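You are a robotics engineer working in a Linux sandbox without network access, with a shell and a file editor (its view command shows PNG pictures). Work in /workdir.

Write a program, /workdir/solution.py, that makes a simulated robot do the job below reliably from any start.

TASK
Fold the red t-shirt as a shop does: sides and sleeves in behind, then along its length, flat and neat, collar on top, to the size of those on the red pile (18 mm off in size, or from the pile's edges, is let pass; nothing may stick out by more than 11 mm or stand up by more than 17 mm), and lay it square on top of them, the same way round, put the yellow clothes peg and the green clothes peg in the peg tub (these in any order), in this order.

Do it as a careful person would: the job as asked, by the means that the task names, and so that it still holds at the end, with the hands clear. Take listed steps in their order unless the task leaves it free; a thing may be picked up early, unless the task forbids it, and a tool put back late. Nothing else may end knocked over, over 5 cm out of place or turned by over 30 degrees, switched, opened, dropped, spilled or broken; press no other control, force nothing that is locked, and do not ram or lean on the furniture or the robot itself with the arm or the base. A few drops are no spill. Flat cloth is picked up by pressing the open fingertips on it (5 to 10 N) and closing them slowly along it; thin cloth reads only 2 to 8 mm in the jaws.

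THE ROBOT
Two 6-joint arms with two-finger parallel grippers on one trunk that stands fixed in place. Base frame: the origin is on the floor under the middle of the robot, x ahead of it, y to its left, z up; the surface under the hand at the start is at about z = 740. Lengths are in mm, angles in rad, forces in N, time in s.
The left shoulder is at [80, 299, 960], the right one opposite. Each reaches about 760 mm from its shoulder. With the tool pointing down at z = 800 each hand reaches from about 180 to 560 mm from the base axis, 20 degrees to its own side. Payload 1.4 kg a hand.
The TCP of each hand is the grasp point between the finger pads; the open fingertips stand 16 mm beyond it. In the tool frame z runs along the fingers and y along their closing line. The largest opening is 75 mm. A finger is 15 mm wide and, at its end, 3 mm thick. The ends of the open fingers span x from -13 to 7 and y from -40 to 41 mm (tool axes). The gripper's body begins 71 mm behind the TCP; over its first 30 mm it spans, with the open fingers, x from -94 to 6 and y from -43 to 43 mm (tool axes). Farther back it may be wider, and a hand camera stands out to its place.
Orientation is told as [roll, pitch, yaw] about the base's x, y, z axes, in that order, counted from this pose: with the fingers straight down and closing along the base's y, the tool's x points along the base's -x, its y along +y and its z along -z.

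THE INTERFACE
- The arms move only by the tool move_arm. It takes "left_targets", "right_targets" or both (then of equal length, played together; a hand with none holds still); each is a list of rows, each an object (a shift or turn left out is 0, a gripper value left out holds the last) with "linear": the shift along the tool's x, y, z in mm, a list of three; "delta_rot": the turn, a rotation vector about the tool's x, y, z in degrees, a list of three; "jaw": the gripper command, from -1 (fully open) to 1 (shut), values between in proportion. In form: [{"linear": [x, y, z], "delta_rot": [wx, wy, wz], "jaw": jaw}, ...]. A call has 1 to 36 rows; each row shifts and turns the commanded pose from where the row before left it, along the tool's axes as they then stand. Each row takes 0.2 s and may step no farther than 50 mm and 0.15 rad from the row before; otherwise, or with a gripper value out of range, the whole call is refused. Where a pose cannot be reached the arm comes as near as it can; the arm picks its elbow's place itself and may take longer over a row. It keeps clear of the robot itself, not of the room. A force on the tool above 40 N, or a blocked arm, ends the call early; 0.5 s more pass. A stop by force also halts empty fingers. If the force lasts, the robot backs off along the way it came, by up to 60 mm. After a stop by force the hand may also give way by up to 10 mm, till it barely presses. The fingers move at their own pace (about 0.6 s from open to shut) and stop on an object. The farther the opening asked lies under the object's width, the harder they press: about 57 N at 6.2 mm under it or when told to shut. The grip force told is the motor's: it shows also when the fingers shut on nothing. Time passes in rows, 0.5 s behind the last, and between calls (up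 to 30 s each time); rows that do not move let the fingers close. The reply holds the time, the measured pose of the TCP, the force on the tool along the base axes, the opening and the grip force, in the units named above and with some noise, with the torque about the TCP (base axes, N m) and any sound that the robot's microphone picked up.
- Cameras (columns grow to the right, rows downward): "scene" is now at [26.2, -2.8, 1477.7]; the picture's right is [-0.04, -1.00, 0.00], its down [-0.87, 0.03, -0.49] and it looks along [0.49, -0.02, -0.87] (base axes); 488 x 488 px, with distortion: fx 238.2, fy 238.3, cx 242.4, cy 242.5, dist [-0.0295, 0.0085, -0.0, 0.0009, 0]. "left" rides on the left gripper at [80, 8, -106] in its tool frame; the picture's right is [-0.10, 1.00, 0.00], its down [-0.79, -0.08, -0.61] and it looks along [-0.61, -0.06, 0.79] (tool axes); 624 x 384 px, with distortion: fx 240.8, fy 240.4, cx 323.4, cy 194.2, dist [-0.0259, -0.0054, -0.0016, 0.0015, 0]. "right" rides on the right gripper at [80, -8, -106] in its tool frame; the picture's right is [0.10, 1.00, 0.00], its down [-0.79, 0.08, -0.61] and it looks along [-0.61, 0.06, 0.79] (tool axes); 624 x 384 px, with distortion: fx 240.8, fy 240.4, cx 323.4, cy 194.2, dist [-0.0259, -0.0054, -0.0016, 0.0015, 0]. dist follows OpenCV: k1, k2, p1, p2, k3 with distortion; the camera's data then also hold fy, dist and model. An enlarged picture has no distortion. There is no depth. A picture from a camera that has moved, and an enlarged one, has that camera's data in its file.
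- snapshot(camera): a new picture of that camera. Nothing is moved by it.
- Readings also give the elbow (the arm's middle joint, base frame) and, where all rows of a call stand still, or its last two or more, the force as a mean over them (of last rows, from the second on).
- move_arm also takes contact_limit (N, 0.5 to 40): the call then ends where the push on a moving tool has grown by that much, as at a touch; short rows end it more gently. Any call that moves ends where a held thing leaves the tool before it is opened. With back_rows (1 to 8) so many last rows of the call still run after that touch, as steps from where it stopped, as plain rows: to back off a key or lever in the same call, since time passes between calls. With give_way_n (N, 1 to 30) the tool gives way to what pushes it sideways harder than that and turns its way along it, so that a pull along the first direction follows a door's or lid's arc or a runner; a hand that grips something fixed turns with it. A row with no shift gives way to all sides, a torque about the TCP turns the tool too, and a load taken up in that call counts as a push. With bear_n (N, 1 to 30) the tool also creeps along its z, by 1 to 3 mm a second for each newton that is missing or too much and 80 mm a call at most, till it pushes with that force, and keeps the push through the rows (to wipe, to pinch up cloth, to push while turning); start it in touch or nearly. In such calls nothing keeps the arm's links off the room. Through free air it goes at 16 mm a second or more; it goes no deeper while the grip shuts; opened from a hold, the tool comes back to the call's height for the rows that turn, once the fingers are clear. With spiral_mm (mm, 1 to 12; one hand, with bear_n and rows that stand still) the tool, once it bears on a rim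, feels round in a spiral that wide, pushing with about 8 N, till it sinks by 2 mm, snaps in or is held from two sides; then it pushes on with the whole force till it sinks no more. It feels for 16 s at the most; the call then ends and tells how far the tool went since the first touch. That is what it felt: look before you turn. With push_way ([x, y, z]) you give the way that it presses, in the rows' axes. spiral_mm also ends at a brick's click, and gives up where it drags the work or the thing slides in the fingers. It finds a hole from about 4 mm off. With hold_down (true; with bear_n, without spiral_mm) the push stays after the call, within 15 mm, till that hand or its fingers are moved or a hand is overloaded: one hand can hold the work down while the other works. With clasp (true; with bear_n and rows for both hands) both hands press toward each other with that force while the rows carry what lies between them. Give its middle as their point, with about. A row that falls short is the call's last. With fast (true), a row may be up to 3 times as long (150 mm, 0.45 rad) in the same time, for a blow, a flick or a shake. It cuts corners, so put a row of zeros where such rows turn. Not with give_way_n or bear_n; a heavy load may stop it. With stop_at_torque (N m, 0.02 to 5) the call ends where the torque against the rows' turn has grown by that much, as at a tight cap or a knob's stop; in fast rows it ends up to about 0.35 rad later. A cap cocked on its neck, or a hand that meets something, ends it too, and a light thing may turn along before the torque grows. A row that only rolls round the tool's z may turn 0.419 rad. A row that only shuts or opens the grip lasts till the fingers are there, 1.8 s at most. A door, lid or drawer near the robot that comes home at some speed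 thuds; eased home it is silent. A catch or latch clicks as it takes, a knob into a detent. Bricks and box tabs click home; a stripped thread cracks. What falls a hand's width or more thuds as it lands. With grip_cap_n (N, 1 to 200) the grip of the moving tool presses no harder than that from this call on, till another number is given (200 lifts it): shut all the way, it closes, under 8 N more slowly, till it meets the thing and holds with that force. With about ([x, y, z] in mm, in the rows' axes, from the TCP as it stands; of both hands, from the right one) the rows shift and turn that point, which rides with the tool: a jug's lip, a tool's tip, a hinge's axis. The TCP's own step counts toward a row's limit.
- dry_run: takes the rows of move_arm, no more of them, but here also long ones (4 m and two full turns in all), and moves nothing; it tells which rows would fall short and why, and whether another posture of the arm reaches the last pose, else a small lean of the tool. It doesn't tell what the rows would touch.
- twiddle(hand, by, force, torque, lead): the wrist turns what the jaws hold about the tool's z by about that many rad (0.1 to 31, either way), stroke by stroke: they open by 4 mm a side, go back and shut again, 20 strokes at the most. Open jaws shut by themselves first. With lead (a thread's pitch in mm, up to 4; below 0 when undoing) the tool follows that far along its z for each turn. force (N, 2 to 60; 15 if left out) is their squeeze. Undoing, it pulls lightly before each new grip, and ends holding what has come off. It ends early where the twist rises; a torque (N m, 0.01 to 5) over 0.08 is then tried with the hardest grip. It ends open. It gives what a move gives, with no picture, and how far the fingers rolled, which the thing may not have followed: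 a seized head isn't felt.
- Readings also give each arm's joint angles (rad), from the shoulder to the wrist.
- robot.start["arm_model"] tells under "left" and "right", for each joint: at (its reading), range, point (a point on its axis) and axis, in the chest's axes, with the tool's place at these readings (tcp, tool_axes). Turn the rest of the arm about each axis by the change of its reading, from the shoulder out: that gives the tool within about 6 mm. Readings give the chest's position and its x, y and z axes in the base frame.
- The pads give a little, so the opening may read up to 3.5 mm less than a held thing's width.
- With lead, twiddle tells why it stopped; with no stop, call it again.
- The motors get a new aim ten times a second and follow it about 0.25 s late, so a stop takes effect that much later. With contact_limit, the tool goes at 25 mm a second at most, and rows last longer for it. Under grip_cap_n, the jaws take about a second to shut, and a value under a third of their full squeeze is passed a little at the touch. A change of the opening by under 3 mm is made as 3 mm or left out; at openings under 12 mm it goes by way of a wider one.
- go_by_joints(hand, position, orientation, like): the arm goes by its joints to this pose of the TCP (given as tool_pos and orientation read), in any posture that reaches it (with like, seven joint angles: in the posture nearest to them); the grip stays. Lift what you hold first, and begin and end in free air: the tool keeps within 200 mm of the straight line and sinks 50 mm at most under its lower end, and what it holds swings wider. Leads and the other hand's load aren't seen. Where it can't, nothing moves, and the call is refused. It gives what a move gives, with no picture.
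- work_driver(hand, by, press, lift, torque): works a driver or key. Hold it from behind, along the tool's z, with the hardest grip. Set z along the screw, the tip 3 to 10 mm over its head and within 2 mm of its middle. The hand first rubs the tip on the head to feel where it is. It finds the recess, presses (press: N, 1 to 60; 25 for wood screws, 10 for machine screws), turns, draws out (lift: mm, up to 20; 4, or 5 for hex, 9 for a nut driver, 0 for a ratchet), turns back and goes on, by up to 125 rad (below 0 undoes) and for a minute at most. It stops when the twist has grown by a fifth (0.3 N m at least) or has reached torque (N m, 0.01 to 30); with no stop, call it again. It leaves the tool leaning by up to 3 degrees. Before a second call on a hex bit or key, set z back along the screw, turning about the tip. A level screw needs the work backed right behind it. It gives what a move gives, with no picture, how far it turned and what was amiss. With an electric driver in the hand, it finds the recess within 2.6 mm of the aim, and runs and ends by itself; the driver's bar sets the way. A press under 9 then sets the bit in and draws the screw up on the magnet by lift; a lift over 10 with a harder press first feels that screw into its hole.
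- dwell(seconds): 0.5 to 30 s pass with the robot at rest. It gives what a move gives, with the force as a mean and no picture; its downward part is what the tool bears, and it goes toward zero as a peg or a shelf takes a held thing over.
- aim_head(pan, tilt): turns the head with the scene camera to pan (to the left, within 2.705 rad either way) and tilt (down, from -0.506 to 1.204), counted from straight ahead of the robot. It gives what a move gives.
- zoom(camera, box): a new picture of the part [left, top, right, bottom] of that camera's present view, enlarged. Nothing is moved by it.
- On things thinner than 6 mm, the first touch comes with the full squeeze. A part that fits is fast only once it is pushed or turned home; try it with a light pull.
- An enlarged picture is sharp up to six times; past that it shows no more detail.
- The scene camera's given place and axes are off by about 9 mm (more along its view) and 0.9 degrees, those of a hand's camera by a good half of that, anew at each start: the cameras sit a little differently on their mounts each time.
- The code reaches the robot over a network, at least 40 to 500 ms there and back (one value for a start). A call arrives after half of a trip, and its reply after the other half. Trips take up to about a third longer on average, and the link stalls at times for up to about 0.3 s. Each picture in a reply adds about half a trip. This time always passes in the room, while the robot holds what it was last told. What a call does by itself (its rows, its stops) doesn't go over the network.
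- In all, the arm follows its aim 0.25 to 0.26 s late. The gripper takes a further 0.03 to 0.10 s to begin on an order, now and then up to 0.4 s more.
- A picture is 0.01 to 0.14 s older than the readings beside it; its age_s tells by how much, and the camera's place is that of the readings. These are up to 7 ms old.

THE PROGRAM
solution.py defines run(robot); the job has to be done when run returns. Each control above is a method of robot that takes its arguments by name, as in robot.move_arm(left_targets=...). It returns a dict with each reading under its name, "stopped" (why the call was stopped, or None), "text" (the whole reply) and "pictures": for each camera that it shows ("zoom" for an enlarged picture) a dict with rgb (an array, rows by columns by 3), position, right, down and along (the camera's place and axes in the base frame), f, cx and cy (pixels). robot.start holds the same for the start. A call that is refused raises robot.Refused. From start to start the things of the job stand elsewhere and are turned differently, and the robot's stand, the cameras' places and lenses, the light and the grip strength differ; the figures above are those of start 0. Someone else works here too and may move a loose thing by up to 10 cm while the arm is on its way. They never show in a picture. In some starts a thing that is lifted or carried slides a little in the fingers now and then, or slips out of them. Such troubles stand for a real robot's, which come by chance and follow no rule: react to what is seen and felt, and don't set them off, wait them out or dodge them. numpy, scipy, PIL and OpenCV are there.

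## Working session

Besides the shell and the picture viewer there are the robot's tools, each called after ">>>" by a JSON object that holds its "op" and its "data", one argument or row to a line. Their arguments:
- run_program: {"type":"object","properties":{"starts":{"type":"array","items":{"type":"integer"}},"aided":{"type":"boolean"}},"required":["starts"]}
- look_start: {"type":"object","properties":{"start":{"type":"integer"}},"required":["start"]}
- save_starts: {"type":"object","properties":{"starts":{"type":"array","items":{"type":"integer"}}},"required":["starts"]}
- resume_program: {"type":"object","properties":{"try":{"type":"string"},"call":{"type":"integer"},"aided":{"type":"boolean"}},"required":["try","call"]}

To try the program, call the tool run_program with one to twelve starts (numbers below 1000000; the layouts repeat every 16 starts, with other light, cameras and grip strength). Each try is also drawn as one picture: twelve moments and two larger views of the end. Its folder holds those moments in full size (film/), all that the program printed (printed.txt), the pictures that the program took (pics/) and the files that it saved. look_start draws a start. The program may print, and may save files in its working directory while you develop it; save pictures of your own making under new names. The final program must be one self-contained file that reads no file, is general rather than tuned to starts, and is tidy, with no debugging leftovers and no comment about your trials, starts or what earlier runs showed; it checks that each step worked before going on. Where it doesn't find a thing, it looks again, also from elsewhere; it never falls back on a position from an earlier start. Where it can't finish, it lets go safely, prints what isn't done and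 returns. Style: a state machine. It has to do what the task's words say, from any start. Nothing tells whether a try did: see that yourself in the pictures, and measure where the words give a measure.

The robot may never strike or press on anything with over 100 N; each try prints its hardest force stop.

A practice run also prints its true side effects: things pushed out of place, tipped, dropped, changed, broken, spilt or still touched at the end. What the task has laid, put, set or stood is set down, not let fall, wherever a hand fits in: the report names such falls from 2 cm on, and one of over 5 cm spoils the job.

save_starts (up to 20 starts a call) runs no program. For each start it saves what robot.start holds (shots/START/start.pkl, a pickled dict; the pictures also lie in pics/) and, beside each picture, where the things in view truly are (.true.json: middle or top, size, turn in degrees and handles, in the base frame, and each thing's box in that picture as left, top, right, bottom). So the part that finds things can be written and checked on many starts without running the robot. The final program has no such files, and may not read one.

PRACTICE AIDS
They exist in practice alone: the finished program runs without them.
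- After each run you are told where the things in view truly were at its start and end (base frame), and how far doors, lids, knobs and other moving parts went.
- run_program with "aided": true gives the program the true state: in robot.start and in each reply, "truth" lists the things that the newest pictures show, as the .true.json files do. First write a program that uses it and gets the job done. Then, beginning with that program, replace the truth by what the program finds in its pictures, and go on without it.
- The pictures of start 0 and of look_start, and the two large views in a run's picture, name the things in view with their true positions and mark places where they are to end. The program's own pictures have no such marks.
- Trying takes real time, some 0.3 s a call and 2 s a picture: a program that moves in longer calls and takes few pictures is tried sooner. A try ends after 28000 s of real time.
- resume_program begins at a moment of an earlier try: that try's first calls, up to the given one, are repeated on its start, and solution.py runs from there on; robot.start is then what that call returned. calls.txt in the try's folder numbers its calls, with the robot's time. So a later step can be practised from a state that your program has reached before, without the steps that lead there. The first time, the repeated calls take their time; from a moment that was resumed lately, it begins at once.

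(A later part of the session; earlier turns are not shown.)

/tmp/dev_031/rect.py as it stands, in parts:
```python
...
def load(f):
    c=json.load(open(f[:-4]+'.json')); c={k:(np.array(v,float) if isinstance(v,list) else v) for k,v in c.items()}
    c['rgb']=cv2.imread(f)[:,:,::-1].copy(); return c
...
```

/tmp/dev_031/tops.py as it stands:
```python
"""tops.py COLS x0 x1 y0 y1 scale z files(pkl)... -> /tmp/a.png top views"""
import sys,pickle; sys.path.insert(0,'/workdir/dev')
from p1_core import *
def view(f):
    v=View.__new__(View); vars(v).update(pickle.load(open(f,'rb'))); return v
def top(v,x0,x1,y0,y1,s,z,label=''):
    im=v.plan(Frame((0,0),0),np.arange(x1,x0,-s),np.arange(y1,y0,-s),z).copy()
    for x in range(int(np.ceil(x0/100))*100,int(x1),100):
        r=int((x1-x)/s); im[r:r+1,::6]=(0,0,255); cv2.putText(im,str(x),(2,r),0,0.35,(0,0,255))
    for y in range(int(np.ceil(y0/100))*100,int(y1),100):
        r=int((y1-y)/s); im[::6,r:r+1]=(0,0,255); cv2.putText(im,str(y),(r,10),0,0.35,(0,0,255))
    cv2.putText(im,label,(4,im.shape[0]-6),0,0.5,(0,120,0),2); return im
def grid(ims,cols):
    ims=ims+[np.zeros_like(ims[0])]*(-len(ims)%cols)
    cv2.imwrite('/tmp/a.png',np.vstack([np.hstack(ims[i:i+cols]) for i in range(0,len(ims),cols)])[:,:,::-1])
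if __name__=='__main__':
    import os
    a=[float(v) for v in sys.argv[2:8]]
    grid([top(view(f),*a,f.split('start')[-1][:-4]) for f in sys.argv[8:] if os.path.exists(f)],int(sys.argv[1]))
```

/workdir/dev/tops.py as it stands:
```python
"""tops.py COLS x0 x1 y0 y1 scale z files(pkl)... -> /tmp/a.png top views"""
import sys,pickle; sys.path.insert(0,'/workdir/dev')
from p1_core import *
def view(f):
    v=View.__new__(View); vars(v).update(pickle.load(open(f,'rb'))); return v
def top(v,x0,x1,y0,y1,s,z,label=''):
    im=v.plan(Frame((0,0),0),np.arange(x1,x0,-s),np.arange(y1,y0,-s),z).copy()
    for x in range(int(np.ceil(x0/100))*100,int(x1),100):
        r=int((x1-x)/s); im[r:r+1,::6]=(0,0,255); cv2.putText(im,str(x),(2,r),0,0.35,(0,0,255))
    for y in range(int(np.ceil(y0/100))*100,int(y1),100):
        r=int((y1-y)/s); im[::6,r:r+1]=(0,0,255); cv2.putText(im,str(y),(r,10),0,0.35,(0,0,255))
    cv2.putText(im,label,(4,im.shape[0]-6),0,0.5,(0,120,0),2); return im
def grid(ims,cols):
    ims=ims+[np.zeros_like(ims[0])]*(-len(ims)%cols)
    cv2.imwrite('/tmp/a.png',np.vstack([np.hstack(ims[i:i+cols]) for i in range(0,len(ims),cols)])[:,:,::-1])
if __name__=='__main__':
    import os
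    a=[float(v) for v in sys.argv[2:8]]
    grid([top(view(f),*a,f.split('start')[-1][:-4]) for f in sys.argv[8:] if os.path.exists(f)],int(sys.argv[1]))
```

```bash
cd /workdir/runs; sed -n '225,284p' 039_start138/log.txt | cut -c1-250; for s in 130 133 139 142; do echo "=== $s"; awk '/===== put_pegs/{f=1} f' 039_start$s/log.txt | grep -v -E "^  File|^    |dry_run|snapshot|zoom" | cut -c1-200 | head -42; done
```

```text
TOP end 824.0
REL end centre [-6, 12, 796] corners [[108, -78, 790], [101, 102, 790], [-100, 108, 812], [-115, -77, 801]] own [[103, 54, 786], [101, -16, 792], [45, 3, 793], [36, -31, 813]]
===== put_pegs 216 266.2 wall 17357
  #218 t=268.4 move_arm 7  l:w29.8 F[-0.6, -0.1, 0.0] r:w0.0 F[0.2, -0.5, 0.1]  
  #219 t=268.4 zoom  {'camera': 'scene', 'box': [42, 186, 274, 418]}   
seen v16_tub scene [437.1 151.4] 91.4 ERR [-1.8 -1.6] -0.1
  #220 t=268.4 zoom  {'camera': 'scene', 'box': [42, 186, 274, 418]}   
seen v17_green_peg scene [305.6  83.7] -13.4 ERR [-1.7  2.4] -0.0
  #221 t=268.4 zoom  {'camera': 'scene', 'box': [42, 186, 274, 418]}   
seen v18_yellow_peg scene [241.3 181.5] 35.3 ERR [-1.5  2.5] 0.7
  #223 t=271.3 move_arm 7  l:w47.9 F[0.5, -0.1, -0.5]  
  #224 t=271.3 snapshot  {'camera': 'left'}   
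seen v19_green_peg hand [313.7  79.9] -13.2 ERR [7.1 0.6] 0.2
peg pose [313.7  79.9 740. ] [-13.2  -0. ] [  -0.    0. -100.]
  #226 t=273.8 move_arm 8  l:w47.9 F[-1.8, 1.1, 1.2]  
  #227 t=276.0 move_arm 1 {'grip_cap_n': 28.0} l:w16.5 F[-0.9, 0.5, 1.0]  
  #229 t=277.9 move_arm 6  l:w16.5 F[-0.1, 0.0, 0.4]  
      moved green clothes peg [301.0, 74.0, 748.0] [304.0, 72.0, 823.0] -15.0 1
  #231 t=281.6 move_arm 15  l:w16.5 F[1.3, -0.7, -0.3]  
      moved green clothes peg [304.0, 72.0, 823.0] [450.0, 143.0, 822.0] -90.0 0
left at [453.6 152.  813.3] err [-0.5  0.1 -4.7] w 16.5 tool z [  -0.7    0.3 -100. ]
  #232 t=281.6 snapshot  {'camera': 'left'}   
seen v20_tub hand [439.2 151.8] 91.7 ERR [-2.2  0.4] 0.2
  #234 t=284.4 move_arm 8  l:w16.5 F[1.5, -1.6, 1.0]  
      moved green clothes peg [450.0, 143.0, 822.0] [449.0, 143.0, 752.0] -90.0 0
left at [453.9 152.3 743.4] err [-2.2 -0.  -2.7] w 16.5 tool z [  -1.2    0.6 -100. ]
  #235 t=285.4 move_arm 1 {'grip_cap_n': 200} l:w29.4 F[1.5, -1.0, 0.2]  
      moved green clothes peg [449.0, 143.0, 752.0] [455.0, 143.0, 752.0] -91.0 0
      moved peg tub [435.0, 140.0, 760.0] [441.0, 140.0, 760.0] -90.0 0
  #237 t=287.3 move_arm 6  l:w29.4 F[-0.9, 0.5, 1.1]  
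  #238 t=287.3 snapshot  {'camera': 'left'}   
seen v21_green_peg hand [456.8 151. ] -89.3 ERR [ 3.1 -1. ] 0.1
  #240 t=292.8 move_arm 22  l:w48.5 F[-0.7, -0.2, -0.2]  
  #241 t=292.8 snapshot  {'camera': 'left'}   
seen v22_yellow_peg hand [247.3 185.3] 35.0 ERR [5.6 2.3] 0.4
peg pose [247.3 185.3 741.2] [ 35.  -11.5] [-16.3 -11.4 -98. ]
  #243 t=295.3 move_arm 8  l:w48.5 F[-1.3, -1.3, 1.1]  
      moved yellow clothes peg [241.0, 176.0, 748.0] [222.0, 89.0, 748.0] 49.0 0
  #244 t=298.1 move_arm 1 {'grip_cap_n': 28.0} l:w0.0 F[-1.0, -0.5, 0.3]  
  #246 t=300.1 move_arm 6  l:w0.0 F[0.3, 0.3, 0.5]  
TROUBLE put_pegs the yellow peg is not in the fingers
t recent call last):
  File "solution.py", line 1793, in run
    mark(job, state); getattr(job, state)()
                      ~~~~~~~~~~~~~~~~~~~^^
  File "solution.py", line 1637, in put_pegs
    self.move_peg(colour, lambda view: self.berth(colour, view), TUB_FLOOR)
    ~~~~~~~~~~~~~^^^^^^^^^^^^^^^^^^^^^^^^^^^^^^^^^^^^^^^^^^^^^^^^^^^^^^^^^^
  File "solution.py", line 1589, in move_peg
    grip = self.take_peg(colour, goal, level)
  File "solution.py", line 1583, in take_peg
    raise Trouble(f"the {colour} peg is not in the fingers")
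<run_path>.Trouble: the yellow peg is not in the fingers

  #247 t=300.1 snapshot  {'camera': 'scene'}   
  #248 t=301.4 dwell  {'seconds': 0.6} l:w0.0 F[0.6, -0.2, 0.0] r:w0.0 F[-0.2, -0.3, 0.3]  
  #249 t=302.6 move_arm 1 {'grip_cap_n': 200} l:w45.2 F[-1.2, 0.3, -0.4] r:w44.6 F[0.1, -0.7, -0.6]  
  #251 t=304.3 move_arm 5  l:w45.2 F[0.5, -1.2, -0.2] r:w44.6 F[-0.8, -0.4, 0.0]  
  #253 t=307.0 move_arm 10  l:w45.2 F[1.0, -0.7, -0.5]  
  #255 t=308.4 move_arm 3  r:w44.6 F[0.2, -1.4, -0.3]  
=== 130
===== put_pegs 238 285.1 wall 17334
  #240 t=287.5 move_arm 8  l:w29.7 F[-0.7, 0.7, -0.5] r:w0.0 F[-0.4, 0.3, 0.0]  
seen v18_tub scene [498.2 124.8] 90.0 ERR [0.2 1.7] 1.5
seen v19_green_peg scene [369.   66.2] 0.8 ERR [-2. -1.] 0.3
seen v20_yellow_peg scene [399.1 181.9] -71.5 ERR [-0.1 -4.3] -0.1
  #245 t=290.5 move_arm 8  l:w47.9 F[0.5, 0.1, -0.2]  
seen v21_green_peg hand [372.8  67.8] 1.1 ERR [-5.8 -2.4] 0.6
peg pose [372.8  67.8 740. ] [ 1.1 -0. ] [  -0.   -0. -100.]
  #248 t=293.0 move_arm 8  l:w47.9 F[0.9, -0.1, 3.1]  
  #249 t=295.2 move_arm 1 {'grip_cap_n': 28.0} l:w19.1 F[1.4, -1.1, 0.5]  
  #251 t=297.2 move_arm 6  l:w2.3 F[-1.4, 0.6, 0.1] stopped in row 6 (left hand): the held thing left the tool; the commanded pose is now the measured one stopped in row 6 (left hand): the held thing 
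TROUBLE put_pegs stopped in row 6 (left hand): the held thing left the tool; the commanded pose is now the measured one
~~~~~^^^^^^^^^^^^^^^^^^^^^^^^^^^^^^^^^^^^^^^^^^^^^^^^^^^^^^^^^^^^^^^^^^^^^^^^^^^^^
<run_path>.Trouble: stopped in row 6 (left hand): the held thing left the tool; the commanded pose is now the measured one

  #253 t=298.5 dwell  {'seconds': 0.6} l:w0.0 F[-1.1, 0.6, -0.2] r:w0.0 F[0.5, 1.5, -0.5]  
  #254 t=299.6 move_arm 1 {'grip_cap_n': 200} l:w45.2 F[0.0, -0.5, -0.9] r:w45.2 F[-0.1, 0.9, 0.5]  
  #256 t=301.3 move_arm 5  l:w45.2 F[-0.3, 0.9, -0.5] r:w45.2 F[0.3, -0.3, 1.2]  
  #258 t=303.4 move_arm 7  l:w45.2 F[0.3, -0.3, 0.6]  
  #260 t=304.6 move_arm 3  r:w45.2 F[0.4, 0.7, 0.7]  
===== put_pegs 260 304.6 wall 17365
  #262 t=305.9 move_arm 3  l:w45.2 F[-1.4, 0.7, 0.2] r:w45.2 F[-0.5, -0.7, -0.9]  
seen v22_tub scene [498.2 124.8] 90.0 ERR [0.2 1.7] 1.5
seen v23_green_peg scene [375.8  66.2] 9.3 ERR [-3.1 -1.5] -0.2
seen v24_yellow_peg scene [397.1 181.6] -71.6 ERR [ 0.3 -2.3] -0.1
  #267 t=308.8 move_arm 8  l:w48.2 F[-0.7, 0.8, -0.2]  
seen v25_green_peg hand [379.3  67.2] 9.5 ERR [-6.8 -2. ] -0.1
peg pose [379.3  67.2 740. ] [ 9.5 -0. ] [  -0.   -0. -100.]
  #270 t=311.2 move_arm 8  l:w48.2 F[1.2, 0.4, 2.2]  
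  #271 t=313.2 move_arm 1 {'grip_cap_n': 28.0} l:w19.1 F[1.0, -0.8, 1.2]  
  #273 t=315.1 move_arm 6  l:w19.1 F[-1.5, -0.4, -0.4]  
  #275 t=319.3 move_arm 18  l:w17.8 F[-0.3, 0.2, -0.4]  
left at [513.4 124.2 816.7] err [-1.8 -0.5 -1.4] w 17.8 tool z [  -0.3    0.2 -100. ]
seen v26_tub hand [495.8 127.8] 90.0 ERR [-2.8 -0.9] 1.5
  #278 t=321.8 move_arm 8  l:w17.8 F[-1.3, 0.9, 2.5]  
left at [508.4 128.3 746. ] err [-4.3  0.5 -0.2] w 17.8 tool z [  -1.2    0.9 -100. ]
  #279 t=322.8 move_arm 1 {'grip_cap_n': 200} l:w30.7 F[2.1, -1.8, 0.0]  
  #281 t=324.6 move_arm 6  l:w30.7 F[-0.1, 0.9, 0.0]  
seen v27_green_peg hand [508.5 117.2] -88.8 ERR [-2.4  1. ] 0.7
  #284 t=327.6 move_arm 10  l:w47.9 F[0.4, 0.4, -0.2]  
seen v28_yellow_peg hand [396.2 178.8] -71.2 ERR [-2.1 -0.6] 0.2
peg pose [396.2 178.8 740. ] [-71.2   0. ] [  -0.   -0. -100.]
=== 133
===== put_pegs 251 342.4 wall 17611
  #253 t=345.2 move_arm 8  l:w29.5 F[0.2, -0.3, 0.6] r:w0.0 F[-0.5, -1.5, -1.0]  
seen v19_tub scene [549.2  86.5] 90.0 ERR [-0.3 -0.6] 0.1
seen v20_green_peg scene [396.   46.8] -1.6 ERR [-0.2 -0.3] 0.5
seen v21_yellow_peg scene [352.4 165.4] 66.7 ERR [-1.   0.1] -0.2
  #258 t=349.2 move_arm 9  l:w47.6 F[2.6, -1.1, 0.2]  
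seen v22_green_peg hand [402.8  49. ] -2.2 ERR [-6.9 -2.8] -0.1
peg pose [402.8  49.  740. ] [-2.2 -0. ] [  -0.    0. -100.]
  #261 t=352.0 move_arm 8  l:w47.5 F[-1.5, 0.4, 1.9]  
  #262 t=354.1 move_arm 1 {'grip_cap_n': 28.0} l:w19.0 F[-2.9, 1.2, 0.7]  
  #264 t=356.0 move_arm 6  l:w4.2 F[-0.5, -0.2, -0.5] stopped in row 6 (left hand): the held thing left the tool; the commanded pose is now the measured one stopped in row 6 (left hand): the held thin
TROUBLE put_pegs stopped in row 6 (left hand): the held thing left the tool; the commanded pose is now the measured one
~~~~~^^^^^^^^^^^^^^^^^^^^^^^^^^^^^^^^^^^^^^^^^^^^^^^^^^^^^^^^^^^^^^^^^^^^^^^^^^^^^
<run_path>.Trouble: stopped in row 6 (left hand): the held thing left the tool; the commanded pose is now the measured one

  #266 t=357.6 dwell  {'seconds': 0.6} l:w0.0 F[-0.5, -0.2, 0.9] r:w0.0 F[-0.5, -0.3, 0.5]  
  #267 t=358.9 move_arm 1 {'grip_cap_n': 200} l:w44.7 F[-0.7, -0.7, 0.4] r:w45.4 F[0.4, -0.6, 0.7]  
  #269 t=360.8 move_arm 5  l:w44.7 F[-0.7, 0.7, 0.1] r:w45.4 F[-0.5, -0.1, 0.2]  
  #271 t=363.7 move_arm 10  l:w44.7 F[-1.2, -0.6, -0.3]  
  #273 t=365.2 move_arm 3  r:w45.4 F[-0.2, 0.1, 0.8]  
===== put_pegs 273 365.2 wall 17636
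  #275 t=366.8 move_arm 3  l:w44.7 F[-0.9, -0.4, 1.0] r:w45.4 F[-0.6, 0.2, 0.6]  
seen v23_tub scene [549.2  86.5] 90.0 ERR [-0.3 -0.6] 0.1
seen v24_green_peg scene [422.  32.] 10.5 ERR [-0.6 -1.5] -0.4
seen v25_yellow_peg scene [352.7 165.3] 66.4 ERR [-1.   0.4] -0.5
  #280 t=371.1 move_arm 10  l:w47.6 F[1.9, -1.1, -0.6]  
seen v26_green_peg hand [427.   38.1] 11.4 ERR [-6.6 -6.5] 0.5
peg pose [427.   38.1 740. ] [11.4 -0. ] [  -0.    0. -100.]
  #283 t=373.9 move_arm 8  l:w47.6 F[0.7, -0.4, 1.6]  
  #284 t=376.3 move_arm 1 {'grip_cap_n': 28.0} l:w19.5 F[1.8, -0.3, 1.5]  
  #286 t=378.4 move_arm 6  l:w19.5 F[0.5, 0.0, -0.7]  
  #288 t=382.3 move_arm 15  l:w19.3 F[0.1, 1.0, 0.2]  
left at [561.5  89.5 814.3] err [-4.6  3.  -3.8] w 19.3 tool z [  5.5  -2.1 -99.8]
seen v27_tub hand [552.   92.5] 90.0 ERR [-6.3  2.2] 0.1
  #291 t=385.3 move_arm 8  l:w19.3 F[5.5, -1.1, 3.2]  
left at [566.9  90.2 750.5] err [-1.9 -2.3  4.4] w 19.3 tool z [   2.2   -1.2 -100. ]
  #292 t=386.4 move_arm 1 {'grip_cap_n': 200} l:w32.3 F[-1.0, -0.3, 0.5]  
  #294 t=388.8 move_arm 6  l:w32.3 F[-0.8, 0.6, 0.0]  
seen v28_green_peg hand [560.2  96.2] -88.3 ERR [-13.    2.9] -0.2
  #297 t=393.0 move_arm 14  l:w48.3 F[-0.8, -0.2, 0.2]  
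seen v29_yellow_peg hand [353.3 175.8] 66.8 ERR [-10.8  -3.2] -0.1
peg pose [353.3 175.8 740. ] [66.8  0. ] [  -0.    0. -100.]
=== 139
===== put_pegs 238 342.8 wall 17536
  #240 t=345.9 move_arm 8  l:w29.5 F[0.1, -0.9, 0.7] r:w0.0 F[0.4, 0.0, 0.2]  
seen v18_tub scene [483.2 142.8] 90.0 ERR [-0.2 -0. ] -0.7
seen v19_green_peg scene [278.2  75.2] -0.5 ERR [-1.1  0.7] -0.2
seen v20_yellow_peg scene [347.  177.1] 53.1 ERR [-0.3 -0.1] 0.3
  #245 t=350.1 move_arm 8  l:w47.5 F[1.1, 0.0, -0.1]  
seen v21_green_peg hand [282.8  77.5] 0.2 ERR [-5.6 -1.6] 0.5
peg pose [282.8  77.5 740.6] [ 0.2 -5.7] [-10.   -0.  -99.5]
  #248 t=353.4 move_arm 8  l:w47.5 F[-0.8, 0.3, 1.6]  
  #249 t=355.7 move_arm 1 {'grip_cap_n': 28.0} l:w18.9 F[1.3, -0.9, 1.3]  
  #251 t=358.0 move_arm 6  l:w18.9 F[1.8, -0.7, 0.0]  
  #253 t=362.5 move_arm 17  l:w18.9 F[0.1, 0.2, -0.4]  
left at [500.1 143.  816.1] err [-0.   0.3 -1.9] w 18.9 tool z [ -0.8   9.8 -99.5]
seen v22_tub hand [483.  146.5] 90.0 ERR [-3.9 -0.2] -0.7
  #256 t=365.9 move_arm 8  l:w18.9 F[-2.9, 1.4, 0.5]  
left at [495.4 146.  744.4] err [-4.5 -0.5 -2.3] w 18.9 tool z [ -1.3  10.1 -99.5]
  #257 t=367.1 move_arm 1 {'grip_cap_n': 200} l:w31.9 F[-2.4, 1.1, -0.3]  
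  #259 t=369.3 move_arm 6  l:w31.9 F[-2.4, 1.4, -1.0]  
seen v23_green_peg hand [495.8 142.8] -88.9 ERR [2.  0.5] 0.3
  #262 t=373.6 move_arm 13  l:w47.8 F[-1.2, 1.3, 0.0]  
seen v24_yellow_peg hand [344.6 174.7] 53.2 ERR [ 3.  -0.5] 0.5
peg pose [344.6 174.7 740. ] [-126.8    0. ] [  -0.   -0. -100.]
  #265 t=376.8 move_arm 8  l:w47.7 F[-1.1, 2.3, 4.1]  
  #266 t=379.4 move_arm 1 {'grip_cap_n': 28.0} l:w0.0 F[-0.8, 1.5, 0.9]  
  #268 t=381.6 move_arm 6  l:w0.0 F[0.1, 0.1, -0.4]  
TROUBLE put_pegs the yellow peg is not in the fingers
t recent call last):
<run_path>.Trouble: the yellow peg is not in the fingers

  #270 t=383.4 dwell  {'seconds': 0.6} l:w0.0 F[-1.0, -0.7, -0.2] r:w0.0 F[0.1, 0.6, -0.5]  
  #271 t=384.6 move_arm 1 {'grip_cap_n': 200} l:w45.2 F[0.4, 1.1, -0.7] r:w44.6 F[0.4, -0.3, -0.2]  
  #273 t=386.7 move_arm 5  l:w45.2 F[1.1, -0.5, -0.1] r:w44.6 F[-0.6, 0.7, -0.4]  
  #275 t=392.0 move_arm 21  l:w45.2 F[-1.1, 0.0, -0.8]  
  #277 t=393.6 move_arm 3  r:w44.6 F[0.6, 0.3, -1.3]  
===== put_pegs 277 393.6 wall 17599
  #279 t=395.4 move_arm 3  l:w45.2 F[-0.8, -0.5, 0.0] r:w44.6 F[-0.3, 0.9, -0.4]  
seen v25_tub scene [484.8 142.8] 90.0 ERR [-0.1  0.5] -0.7
seen v26_green_peg scene [502.5 142.8] -88.5 ERR [ 1.9 -6.2] 0.7
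seen v27_yellow_peg scene [304.  208.2] 76.1 ERR [-1.5  2.3] -0.6
  #284 t=401.4 move_arm 17  l:w48.2 F[-0.6, -0.1, -0.2]  
seen v28_yellow_peg hand [300.8 205.4] 76.9 ERR [ 2.  -0.2] 0.2
peg pose [300.8 205.4 740. ] [-103.1    0. ] [   0.   -0. -100.]
=== 142
===== put_pegs 207 262.3 wall 17386
  #209 t=264.5 move_arm 6  l:w29.8 F[0.0, -0.9, -0.7] r:w0.0 F[-1.6, 1.0, -0.9]  
seen v15_tub scene None 
  #212 t=266.9 move_arm 7  l:w29.8 F[-0.5, 0.0, 0.4]  
seen v16_tub hand [421.7 292. ] 90.0 ERR [3.1 3.4] -0.7
seen v17_green_peg scene [ 560.2 -231.5] 38.3 ERR [ 356.8 -235.8] 66.6
seen v18_yellow_peg scene [304.7 434.9] -4.8 ERR [-0.4  4.2] 1.5
TROUBLE put_pegs the green peg is out of reach
raceback (most recent call last):
<run_path>.Trouble: the green peg is out of reach

  #217 t=269.1 dwell  {'seconds': 0.6} l:w29.8 F[0.3, 0.6, -0.3] r:w0.0 F[-1.2, 0.5, -1.6]  
  #218 t=270.4 move_arm 1 {'grip_cap_n': 200} l:w44.8 F[0.6, -0.6, 1.4] r:w44.8 F[1.0, 0.7, -0.2]  
  #220 t=271.8 move_arm 3  l:w44.8 F[-0.2, 0.7, 0.3] r:w44.8 F[-0.4, 0.0, -0.5]  
  #222 t=273.9 move_arm 7  l:w44.8 F[0.5, -0.5, 0.0]  
  #224 t=275.3 move_arm 3  r:w44.8 F[0.3, 0.4, 0.2]  
===== put_pegs 224 275.3 wall 17406
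  #226 t=276.7 move_arm 3  l:w44.8 F[0.0, -0.1, -0.5] r:w44.8 F[-1.8, 0.1, -0.6]  
seen v19_tub scene None 
  #229 t=279.1 move_arm 7  l:w44.8 F[-0.9, 0.5, -0.8]  
seen v20_tub hand [421.8 292. ] 90.0 ERR [3.1 3.4] -0.7
seen v21_green_peg scene None 
  #233 t=281.6 move_arm 6  l:w44.8 F[-0.1, 0.9, -1.0]  
seen v22_green_peg hand [365.  142.9] -28.2 ERR [7.2 1.1] 0.2
seen v23_yellow_peg scene [305.4 434.8] -5.1 ERR [0.3 4.2] 1.3
  #237 t=284.6 move_arm 8  l:w47.8 F[-0.8, 0.4, -1.1]  
seen v24_green_peg hand [369. 142.] -27.9 ERR [11.2  2.2] 0.4
peg pose [369. 142. 740.] [-27.9   0. ] [   0.   -0. -100.]
  #240 t=287.2 move_arm 8  l:w47.8 F[-0.8, 0.4, 3.7]  
  #241 t=289.4 move_arm 1 {'grip_cap_n': 28.0} l:w16.8 F[-1.8, 0.3, 2.3]  
  #243 t=291.4 move_arm 6  l:w16.8 F[2.0, -0.8, 0.3]  
  #245 t=295.0 move_arm 14  l:w16.8 F[-0.8, -0.2, -0.2]  
left at [436.1 292.  814.5] err [-2.5  0.  -3.6] w 16.8 tool z [  -0.9    0.1 -100. ]
seen v25_tub hand [425.2 291.2] 90.0 ERR [3.9 6.9] -0.7
  #248 t=297.7 move_arm 8  l:w16.8 F[-0.6, 0.2, 3.0]  
left at [436.1 291.7 745.8] err [-6.1  0.4 -0.3] w 16.8 tool z [  -1.5   -0.  -100. ]
  #249 t=298.7 move_arm 1 {'grip_cap_n': 200} l:w29.8 F[-0.8, -0.5, 0.2]  
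  #251 t=300.7 move_arm 6  l:w29.8 F[-1.0, 1.1, 0.5]  
seen v26_green_peg hand [432.  284.5] 89.0 ERR [9.7 5.8] -0.7
  #254 t=305.0 move_arm 16  l:w47.8 F[-0.8, -0.5, -0.8]  
seen v27_yellow_peg hand [317.8 428.5] -6.8 ERR [13.3 -0.8] -0.4
  #257 t=306.7 move_arm 3  l:w47.8 F[0.3, 0.0, -0.3]  
```

```bash
cd /workdir; python3 - <<'E'
import json,glob,numpy as np
for s in range(16):
    T={}
    for f in glob.glob(f'shots/{s}/pics/*.true.json')+glob.glob(f'shots/{s}/*.true.json'):
        d=json.load(open(f))
        d=d if isinstance(d,list) else d.get('things',d)
        for t in d: T[t['name']]=t
    print(s,*[(n.split()[0],T[n]['centre'][:2],T[n].get('yaw')) for n in ('green clothes peg','yellow clothes peg','peg tub') if n in T])
print(T.get('green clothes peg')); print(T.get('peg tub'))
E
```

```text
0 ('green', [339.0, 225.0], -67.0) ('yellow', [304.0, 363.0], 162.0) ('peg', [435.0, 290.0], -90.0)
1 ('green', [238.0, 128.0], 124.0) ('yellow', [345.0, 145.0], -109.0) ('peg', [435.0, 190.0], -90.0)
2 ('green', [364.0, -13.0], -179.0) ('yellow', [382.0, 193.0], 110.0) ('peg', [485.0, 140.0], -90.0)
3 ('green', [342.0, 43.0], -178.0) ('yellow', [335.0, 137.0], -81.0) ('peg', [485.0, 140.0], -90.0)
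4 ('green', [310.0, 54.0], -146.0) ('yellow', [322.0, 144.0], -77.0) ('peg', [485.0, 90.0], -90.0)
5 ('green', [391.0, 12.0], 108.0) ('yellow', [337.0, 168.0], -113.0) ('peg', [535.0, 90.0], -90.0)
6 ('green', [281.0, 74.0], 4.0) ('yellow', [217.0, 217.0], -1.0) ('peg', [435.0, 140.0], -90.0)
7 ('green', [350.0, 44.0], -141.0) ('yellow', [282.0, 242.0], 173.0) ('peg', [435.0, 190.0], -90.0)
8 ('green', [265.0, 125.0], 168.0) ('yellow', [362.0, 314.0], 3.0) ('peg', [485.0, 290.0], -90.0)
9 ('green', [264.0, 244.0], 26.0) ('yellow', [219.0, 344.0], -113.0) ('peg', [435.0, 290.0], -90.0)
10 ('green', [301.0, 75.0], -15.0) ('yellow', [241.0, 176.0], 33.0) ('peg', [435.0, 140.0], -90.0)
11 ('green', [269.0, 12.0], 141.0) ('yellow', [349.0, 176.0], -128.0) ('peg', [485.0, 140.0], -90.0)
12 ('green', [440.0, 34.0], 178.0) ('yellow', [299.0, 234.0], 112.0) ('peg', [486.0, 226.0], 57.0)
13 ('green', [379.0, 36.0], -4.0) ('yellow', [330.0, 168.0], -107.0) ('peg', [485.0, 140.0], -90.0)
14 ('green', [373.0, 141.0], -29.0) ('yellow', [323.0, 427.0], -7.0) ('peg', [435.0, 290.0], -90.0)
15 ('green', [297.0, 273.0], 60.0) ('yellow', [366.0, 388.0], -112.0) ('peg', [485.0, 290.0], -90.0)
{'name': 'green clothes peg', 'centre': [297.0, 273.0, 748.0], 'size': [80.0, 23.0, 16.0], 'yaw': 60.0, 'tilt': 0, 'foot_top_z': [740.0, 756.0], 'box': [308, 53, 361, 90]}
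{'name': 'peg tub', 'centre': [485.0, 290.0, 760.0], 'size': [135.0, 100.0, 40.0], 'yaw': -90.0, 'tilt': 0, 'foot_top_z': [740.0, 780.0], 'box': [312, 156, 389, 211]}
```

```bash
cd /workdir/dev; python3 strips.py 039; cat strips.py; grep -h "strip widths" ../runs/039_*/log.txt; cat ../runs/039_start130/printed.txt
```

```text
"""strips.py RUN -> top views in the strip's frame"""
import sys,re,glob,os; sys.path.insert(0,'/workdir/dev')
from tops import *
run=sys.argv[1]; ims=[]; only=os.environ.get('ONLY','').split()
for d in sorted(glob.glob(f'/workdir/runs/{run}*'),key=lambda d:int(re.findall(r'\d+',d)[-1])):
    fs=sorted(glob.glob(f'{d}/v*_strip.pkl')); st=f'{d}/state_end.pkl'
    if only and d.split('start')[-1] not in only: continue
    if not fs or not os.path.exists(st): continue
    p=pickle.load(open(st,'rb'))['job']['strip'][1]['frame'][1]; F=Frame(p['origin'],p['angle']); s=float(os.environ.get('S',0.9))
    im=view(fs[-1]).plan(F,np.arange(520,-25,-s),np.arange(140,-140,-s),747).copy()
    for v in (-107.5,0,107.5): im[::5,int((140-v)/s)]=(0,0,255)
    cv2.putText(im,d.split('start')[-1],(4,16),0,0.6,(0,0,0),2); ims.append(im)
grid(ims,min(6,len(ims)))
strip widths [188.1 196.1] length 495.4400866259301 490.36321206003464 edges [  95.3 -101.7]
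strip widths [192.9 188.6] length 489.1429849414437 489.1429849414437 edges [ 94.2 -96.8]
strip widths [187.6 197.5] length 483.16000424599116 484.993381688987 edges [ 94.9 -98.5]
strip widths [205.6 175.9] length 485.9241793018818 489.0 edges [ 93.8 -93.7]
strip widths [197.6 205.8] length 493.4558404962757 491.7089403676516 edges [ 100.5 -102.4]
strip widths [201.7 194.5] length 489.61708863030213 489.61708863030213 edges [ 98.3 -99.8]
strip widths [202.  193.5] length 486.37884899522305 489.0 edges [ 98.2 -97.1]
strip widths [191.5 182.9] length 497.18303109140913 494.9408270257305 edges [ 92.8 -95.6]
strip widths [198.3 185.2] length 490.6027286453739 490.6027286453739 edges [ 94.1 -96.5]
strip widths [198.7 183.8] length 488.0578260578189 489.0 edges [ 93.6 -96.5]
strip widths [198.2 182.7] length 490.56353476422225 490.56353476422225 edges [ 93.5 -95.4]
strip widths [199.9 183.4] length 493.5835213266605 490.1573074486253 edges [ 95.7 -98.3]
put_pegs: stopped in row 6 (left hand): the held thing left the tool; the commanded pose is now the measured one
t 350.1 undone []
```

View /tmp/a.png

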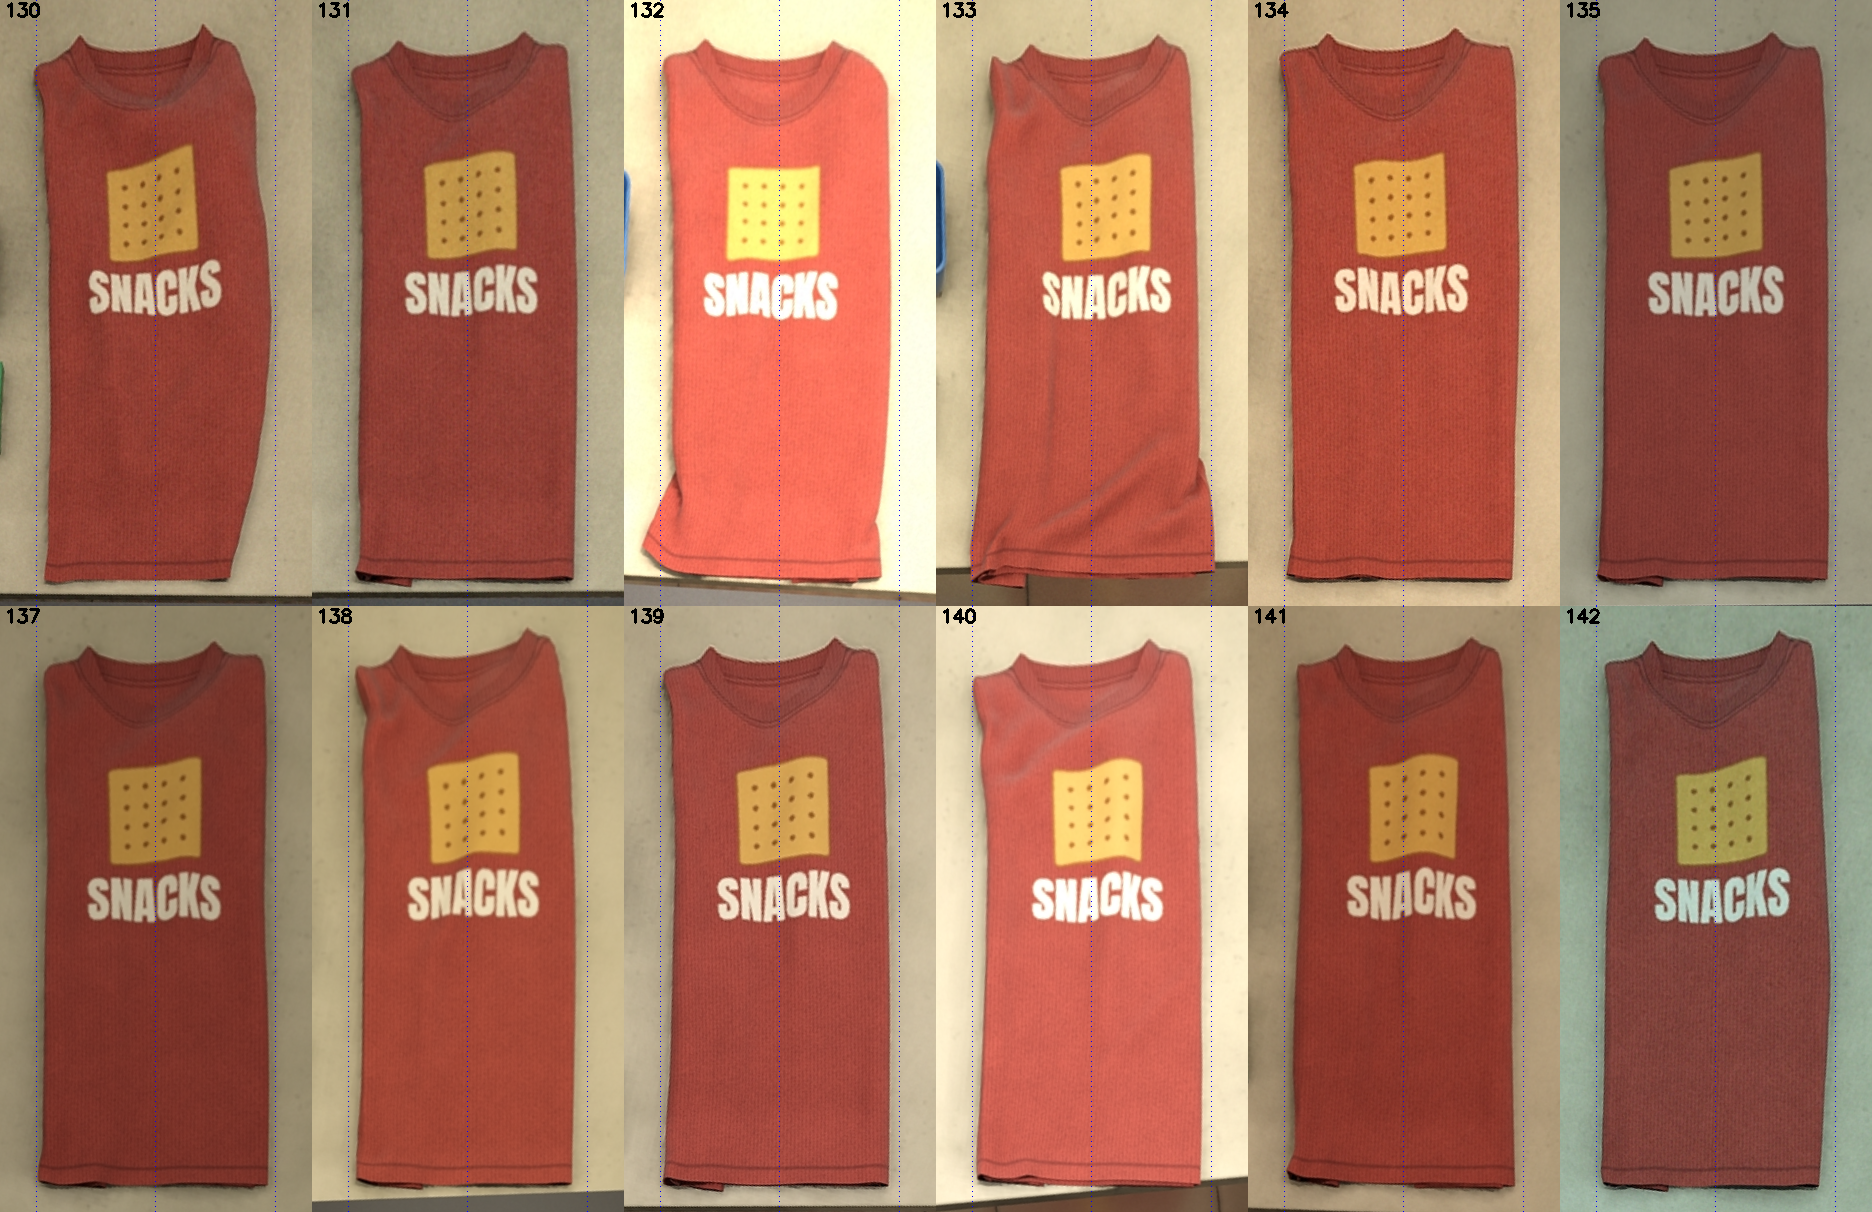

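```bash
cd /workdir; python3 - <<'E'
import json,glob
for f in glob.glob('shots/3/**/*scene*.true.json',recursive=True):
    for t in json.load(open(f)): print(t)
E
grep -h "REL\|^packet" runs/039_*/log.txt | cut -c1-200; ls runs/039_start138/film runs/039_start138/pics | head -30
```

```text
time_s
things
packet [-116.  -113.6] [136.3 109.5] [252.3 223.1] print [-31.8  10.4]
REL laid centre [-10, 1, 797] corners [[120, -58, 795], [104, 104, 787], [-110, 98, 791], [-100, -111, 793]] own [[92, 13, 788], [73, 9, 789], [48, -56, 801], [23, -34, 808]]
REL end centre [-10, -5, 797] corners [[126, -56, 799], [103, 99, 786], [-111, 92, 791], [-100, -117, 793]] own [[93, 9, 788], [73, 3, 788], [48, -61, 801], [23, -40, 808]]
packet [-132.7  -96.1] [133.  113.4] [265.7 209.4] print [-31.5  15.4]
REL laid centre [-4, 13, 796] corners [[113, -72, 798], [106, 107, 782], [-96, 112, 804], [-108, -83, 802]] own [[129, 49, 790], [101, 0, 792], [37, -5, 796], [24, -41, 807]]
REL end centre [-4, 7, 796] corners [[114, -78, 798], [106, 101, 782], [-96, 106, 806], [-110, -86, 810]] own [[129, 43, 789], [102, -5, 792], [38, -10, 796], [25, -46, 806]]
packet [-140.  -113.3] [123.4 115.8] [263.4 229.1] print [-34.1  21.8]
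REL laid centre [-6, 13, 797] corners [[94, -83, 793], [103, 113, 781], [-106, 109, 803], [-107, -88, 799]] own [[71, 44, 784], [101, -25, 788], [36, 34, 804], [44, -47, 810]]
REL end centre [-5, 6, 797] corners [[94, -90, 793], [103, 110, 783], [-106, 103, 803], [-107, -95, 797]] own [[72, 37, 784], [101, -32, 787], [37, 28, 804], [45, -53, 809]]
packet [-131.2  -96.8] [128.  117.3] [259.2 214.1] print [-40.2   4.7]
REL laid centre [-6, 10, 795] corners [[114, -83, 787], [123, 108, 784], [-100, 112, 811], [-109, -79, 808]] own [[126, 99, 791], [114, -38, 788], [37, 3, 795], [17, -35, 808]]
REL end centre [-6, 5, 795] corners [[120, 108, 788], [-102, 105, 813], [-108, -86, 806], [115, -87, 786]] own [[125, 98, 791], [115, -42, 788], [38, -1, 794], [18, -39, 808]]
packet [-127.1 -102.2] [124.5 120.9] [251.6 223.1] print [-40.6  14.5]
REL laid centre [-10, 10, 794] corners [[103, -87, 797], [97, 117, 789], [-116, 111, 800], [-115, -92, 797]] own [[92, 39, 784], [98, -16, 788], [45, 5, 790], [32, -29, 798]]
REL end centre [-11, 5, 794] corners [[102, -92, 798], [97, 113, 791], [-114, 109, 800], [-115, -95, 797]] own [[93, 34, 783], [98, -20, 788], [46, 1, 790], [32, -33, 798]]
packet [-130.  -105.9] [119.4 114.4] [249.3 220.3] print [-40.3  10.8]
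REL laid centre [-14, 6, 795] corners [[106, 100, 800], [-110, 116, 803], [-122, -82, 798], [94, -98, 792]] own [[104, 35, 789], [86, 0, 794], [29, 7, 796], [18, -50, 809]]
REL end centre [-14, 2, 795] corners [[115, 85, 791], [-110, 111, 804], [-123, -86, 797], [93, -103, 792]] own [[104, 30, 789], [86, -5, 794], [29, 4, 796], [17, -56, 809]]
packet [-123.1 -112.1] [119.3 109.9] [242.5 222.1] print [-38.3  -2.8]
REL laid centre [-12, 1, 795] corners [[95, -111, 787], [107, 90, 800], [-111, 103, 810], [-121, -89, 807]] own [[96, 31, 786], [98, -11, 791], [33, 3, 792], [22, -53, 808]]
REL end centre [-12, -4, 795] corners [[95, -114, 787], [105, 87, 800], [-112, 98, 810], [-122, -94, 806]] own [[96, 29, 786], [98, -14, 791], [33, -1, 792], [22, -57, 808]]
packet [-134.5  -95.4] [137.2 110.2] [271.7 205.7] print [-37.2  18.4]
REL laid centre [-5, 14, 796] corners [[109, -75, 789], [103, 103, 789], [-98, 110, 815], [-113, -74, 805]] own [[103, 57, 786], [101, -12, 792], [45, 7, 792], [37, -28, 813]]
REL end centre [-6, 12, 796] corners [[108, -78, 790], [101, 102, 790], [-100, 108, 812], [-115, -77, 801]] own [[103, 54, 786], [101, -16, 792], [45, 3, 793], [36, -31, 813]]
packet [-130.6  -95.6] [133.  111.7] [263.7 207.3] print [-37.1  12.2]
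REL laid centre [-6, 11, 796] corners [[105, -83, 801], [126, 93, 796], [-99, 113, 799], [-116, -80, 807]] own [[132, 60, 792], [108, -10, 791], [28, 9, 799], [17, -42, 803]]
REL end centre [-7, 10, 795] corners [[105, -85, 800], [106, 108, 801], [-99, 111, 798], [-117, -82, 804]] own [[132, 58, 790], [108, -11, 791], [29, 7, 799], [16, -43, 803]]
packet [-128.3 -106.4] [129.3 109.8] [257.6 216.2] print [-32.7   2. ]
REL laid centre [-7, 4, 795] corners [[118, 88, 806], [-102, 108, 806], [-114, -86, 806], [104, -100, 798]] own [[104, 38, 794], [106, -29, 790], [50, 7, 792], [28, -47, 807]]
REL end centre [-7, -2, 795] corners [[105, -105, 797], [115, 83, 806], [-104, 99, 805], [-113, -94, 804]] own [[104, 34, 794], [106, -35, 789], [50, 1, 791], [29, -54, 807]]
packet [-133.5  -96.7] [131.5 109.7] [265.1 206.4] print [-26.5   3.4]
REL laid centre [-2, 7, 796] corners [[116, -81, 797], [117, 97, 805], [-92, 108, 809], [-114, -75, 814]] own [[120, 46, 781], [102, -6, 794], [38, 4, 799], [30, -37, 809]]
REL end centre [-1, 1, 796] corners [[118, 92, 805], [-92, 100, 809], [-113, -82, 813], [117, -87, 797]] own [[122, 41, 781], [104, -11, 793], [40, -2, 799], [32, -44, 809]]
packet [-122.5 -109.3] [110.3 116.4] [232.8 225.7] print [-35.5   0.5]
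REL laid centre [-7, 8, 795] corners [[113, -82, 789], [97, 113, 794], [-120, 98, 804], [-104, -101, 804]] own [[99, 55, 790], [98, 23, 795], [51, -21, 799], [27, -43, 811]]
REL end centre [-8, 6, 795] corners [[112, -83, 789], [96, 113, 794], [-121, 96, 802], [-105, -102, 803]] own [[99, 54, 790], [97, 21, 795], [51, -21, 799], [27, -45, 811]]
runs/039_start138/film:
00_0s.png
01_22s.png
02_43s.png
03_62s.png
04_82s.png
05_110s.png
06_144s.png
07_186s.png
08_238s.png
09_284s.png
10_334s.png
11_386s.png

runs/039_start138/pics:
000_left.json
000_left.png
000_right.json
000_right.png
000_scene.json
000_scene.png
004_scene.json
004_scene.png
005_zoom.json
005_zoom.png
008_right.json
008_right.png
012_right.json
012_right.png
015_right.json
```

```bash
cd /workdir; python3 - <<'E'
import json,glob
for f in glob.glob('shots/3/**/*scene*.true.json',recursive=True):
    for t in json.load(open(f))['things']: print(t)
E
cat start0/pics/000_scene.json | head -c 1500
```

```text
{'name': 'red t-shirt', 'centre': [494.0, -245.0, 742.0], 'corners': [[621.0, -520.0, 743.0], [621.0, 29.0, 743.0], [234.0, -63.0, 742.0], [234.0, -427.0, 743.0]], 'top_z': 747.0, 'own_corners': [[234.0, -63.0, 742.0], [234.0, -427.0, 743.0], [621.0, -520.0, 743.0], [621.0, 29.0, 743.0]], 'lies_open': 1.0, 'neck': [718.0, -245.0, 742.0], 'box': [191, 169, 320, 272]}
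{'name': 'yellow clothes peg', 'centre': [335.0, 137.0, 748.0], 'size': [80.0, 23.0, 16.0], 'yaw': -81.0, 'tilt': 0, 'foot_top_z': [740.0, 756.0], 'box': [168, 257, 189, 271]}
{'name': 'tub', 'top': [485.0, 140.0, 744.0], 'size': [123.0, 88.0], 'yaw': -90.0}
{'name': 'green clothes peg', 'centre': [342.0, 43.0, 748.0], 'size': [80.0, 23.0, 16.0], 'yaw': -178.0, 'tilt': 0, 'foot_top_z': [740.0, 756.0], 'box': [196, 245, 206, 264]}
{'name': 'peg tub', 'centre': [485.0, 140.0, 760.0], 'size': [135.0, 100.0, 40.0], 'yaw': -90.0, 'tilt': 0, 'foot_top_z': [740.0, 780.0], 'box': [159, 215, 189, 245]}
{"position": [26.2, -2.8, 1477.7], "right": [-0.0386, -0.9993, 0.0], "down": [-0.8704, 0.0336, -0.4913], "along": [0.4909, -0.019, -0.871], "f": 238.2, "cx": 242.4, "cy": 242.5, "fy": 238.3, "dist": [-0.0295, 0.0085, -0.0, 0.0009, 0], "model": "radial", "age_s": 0.045}
```

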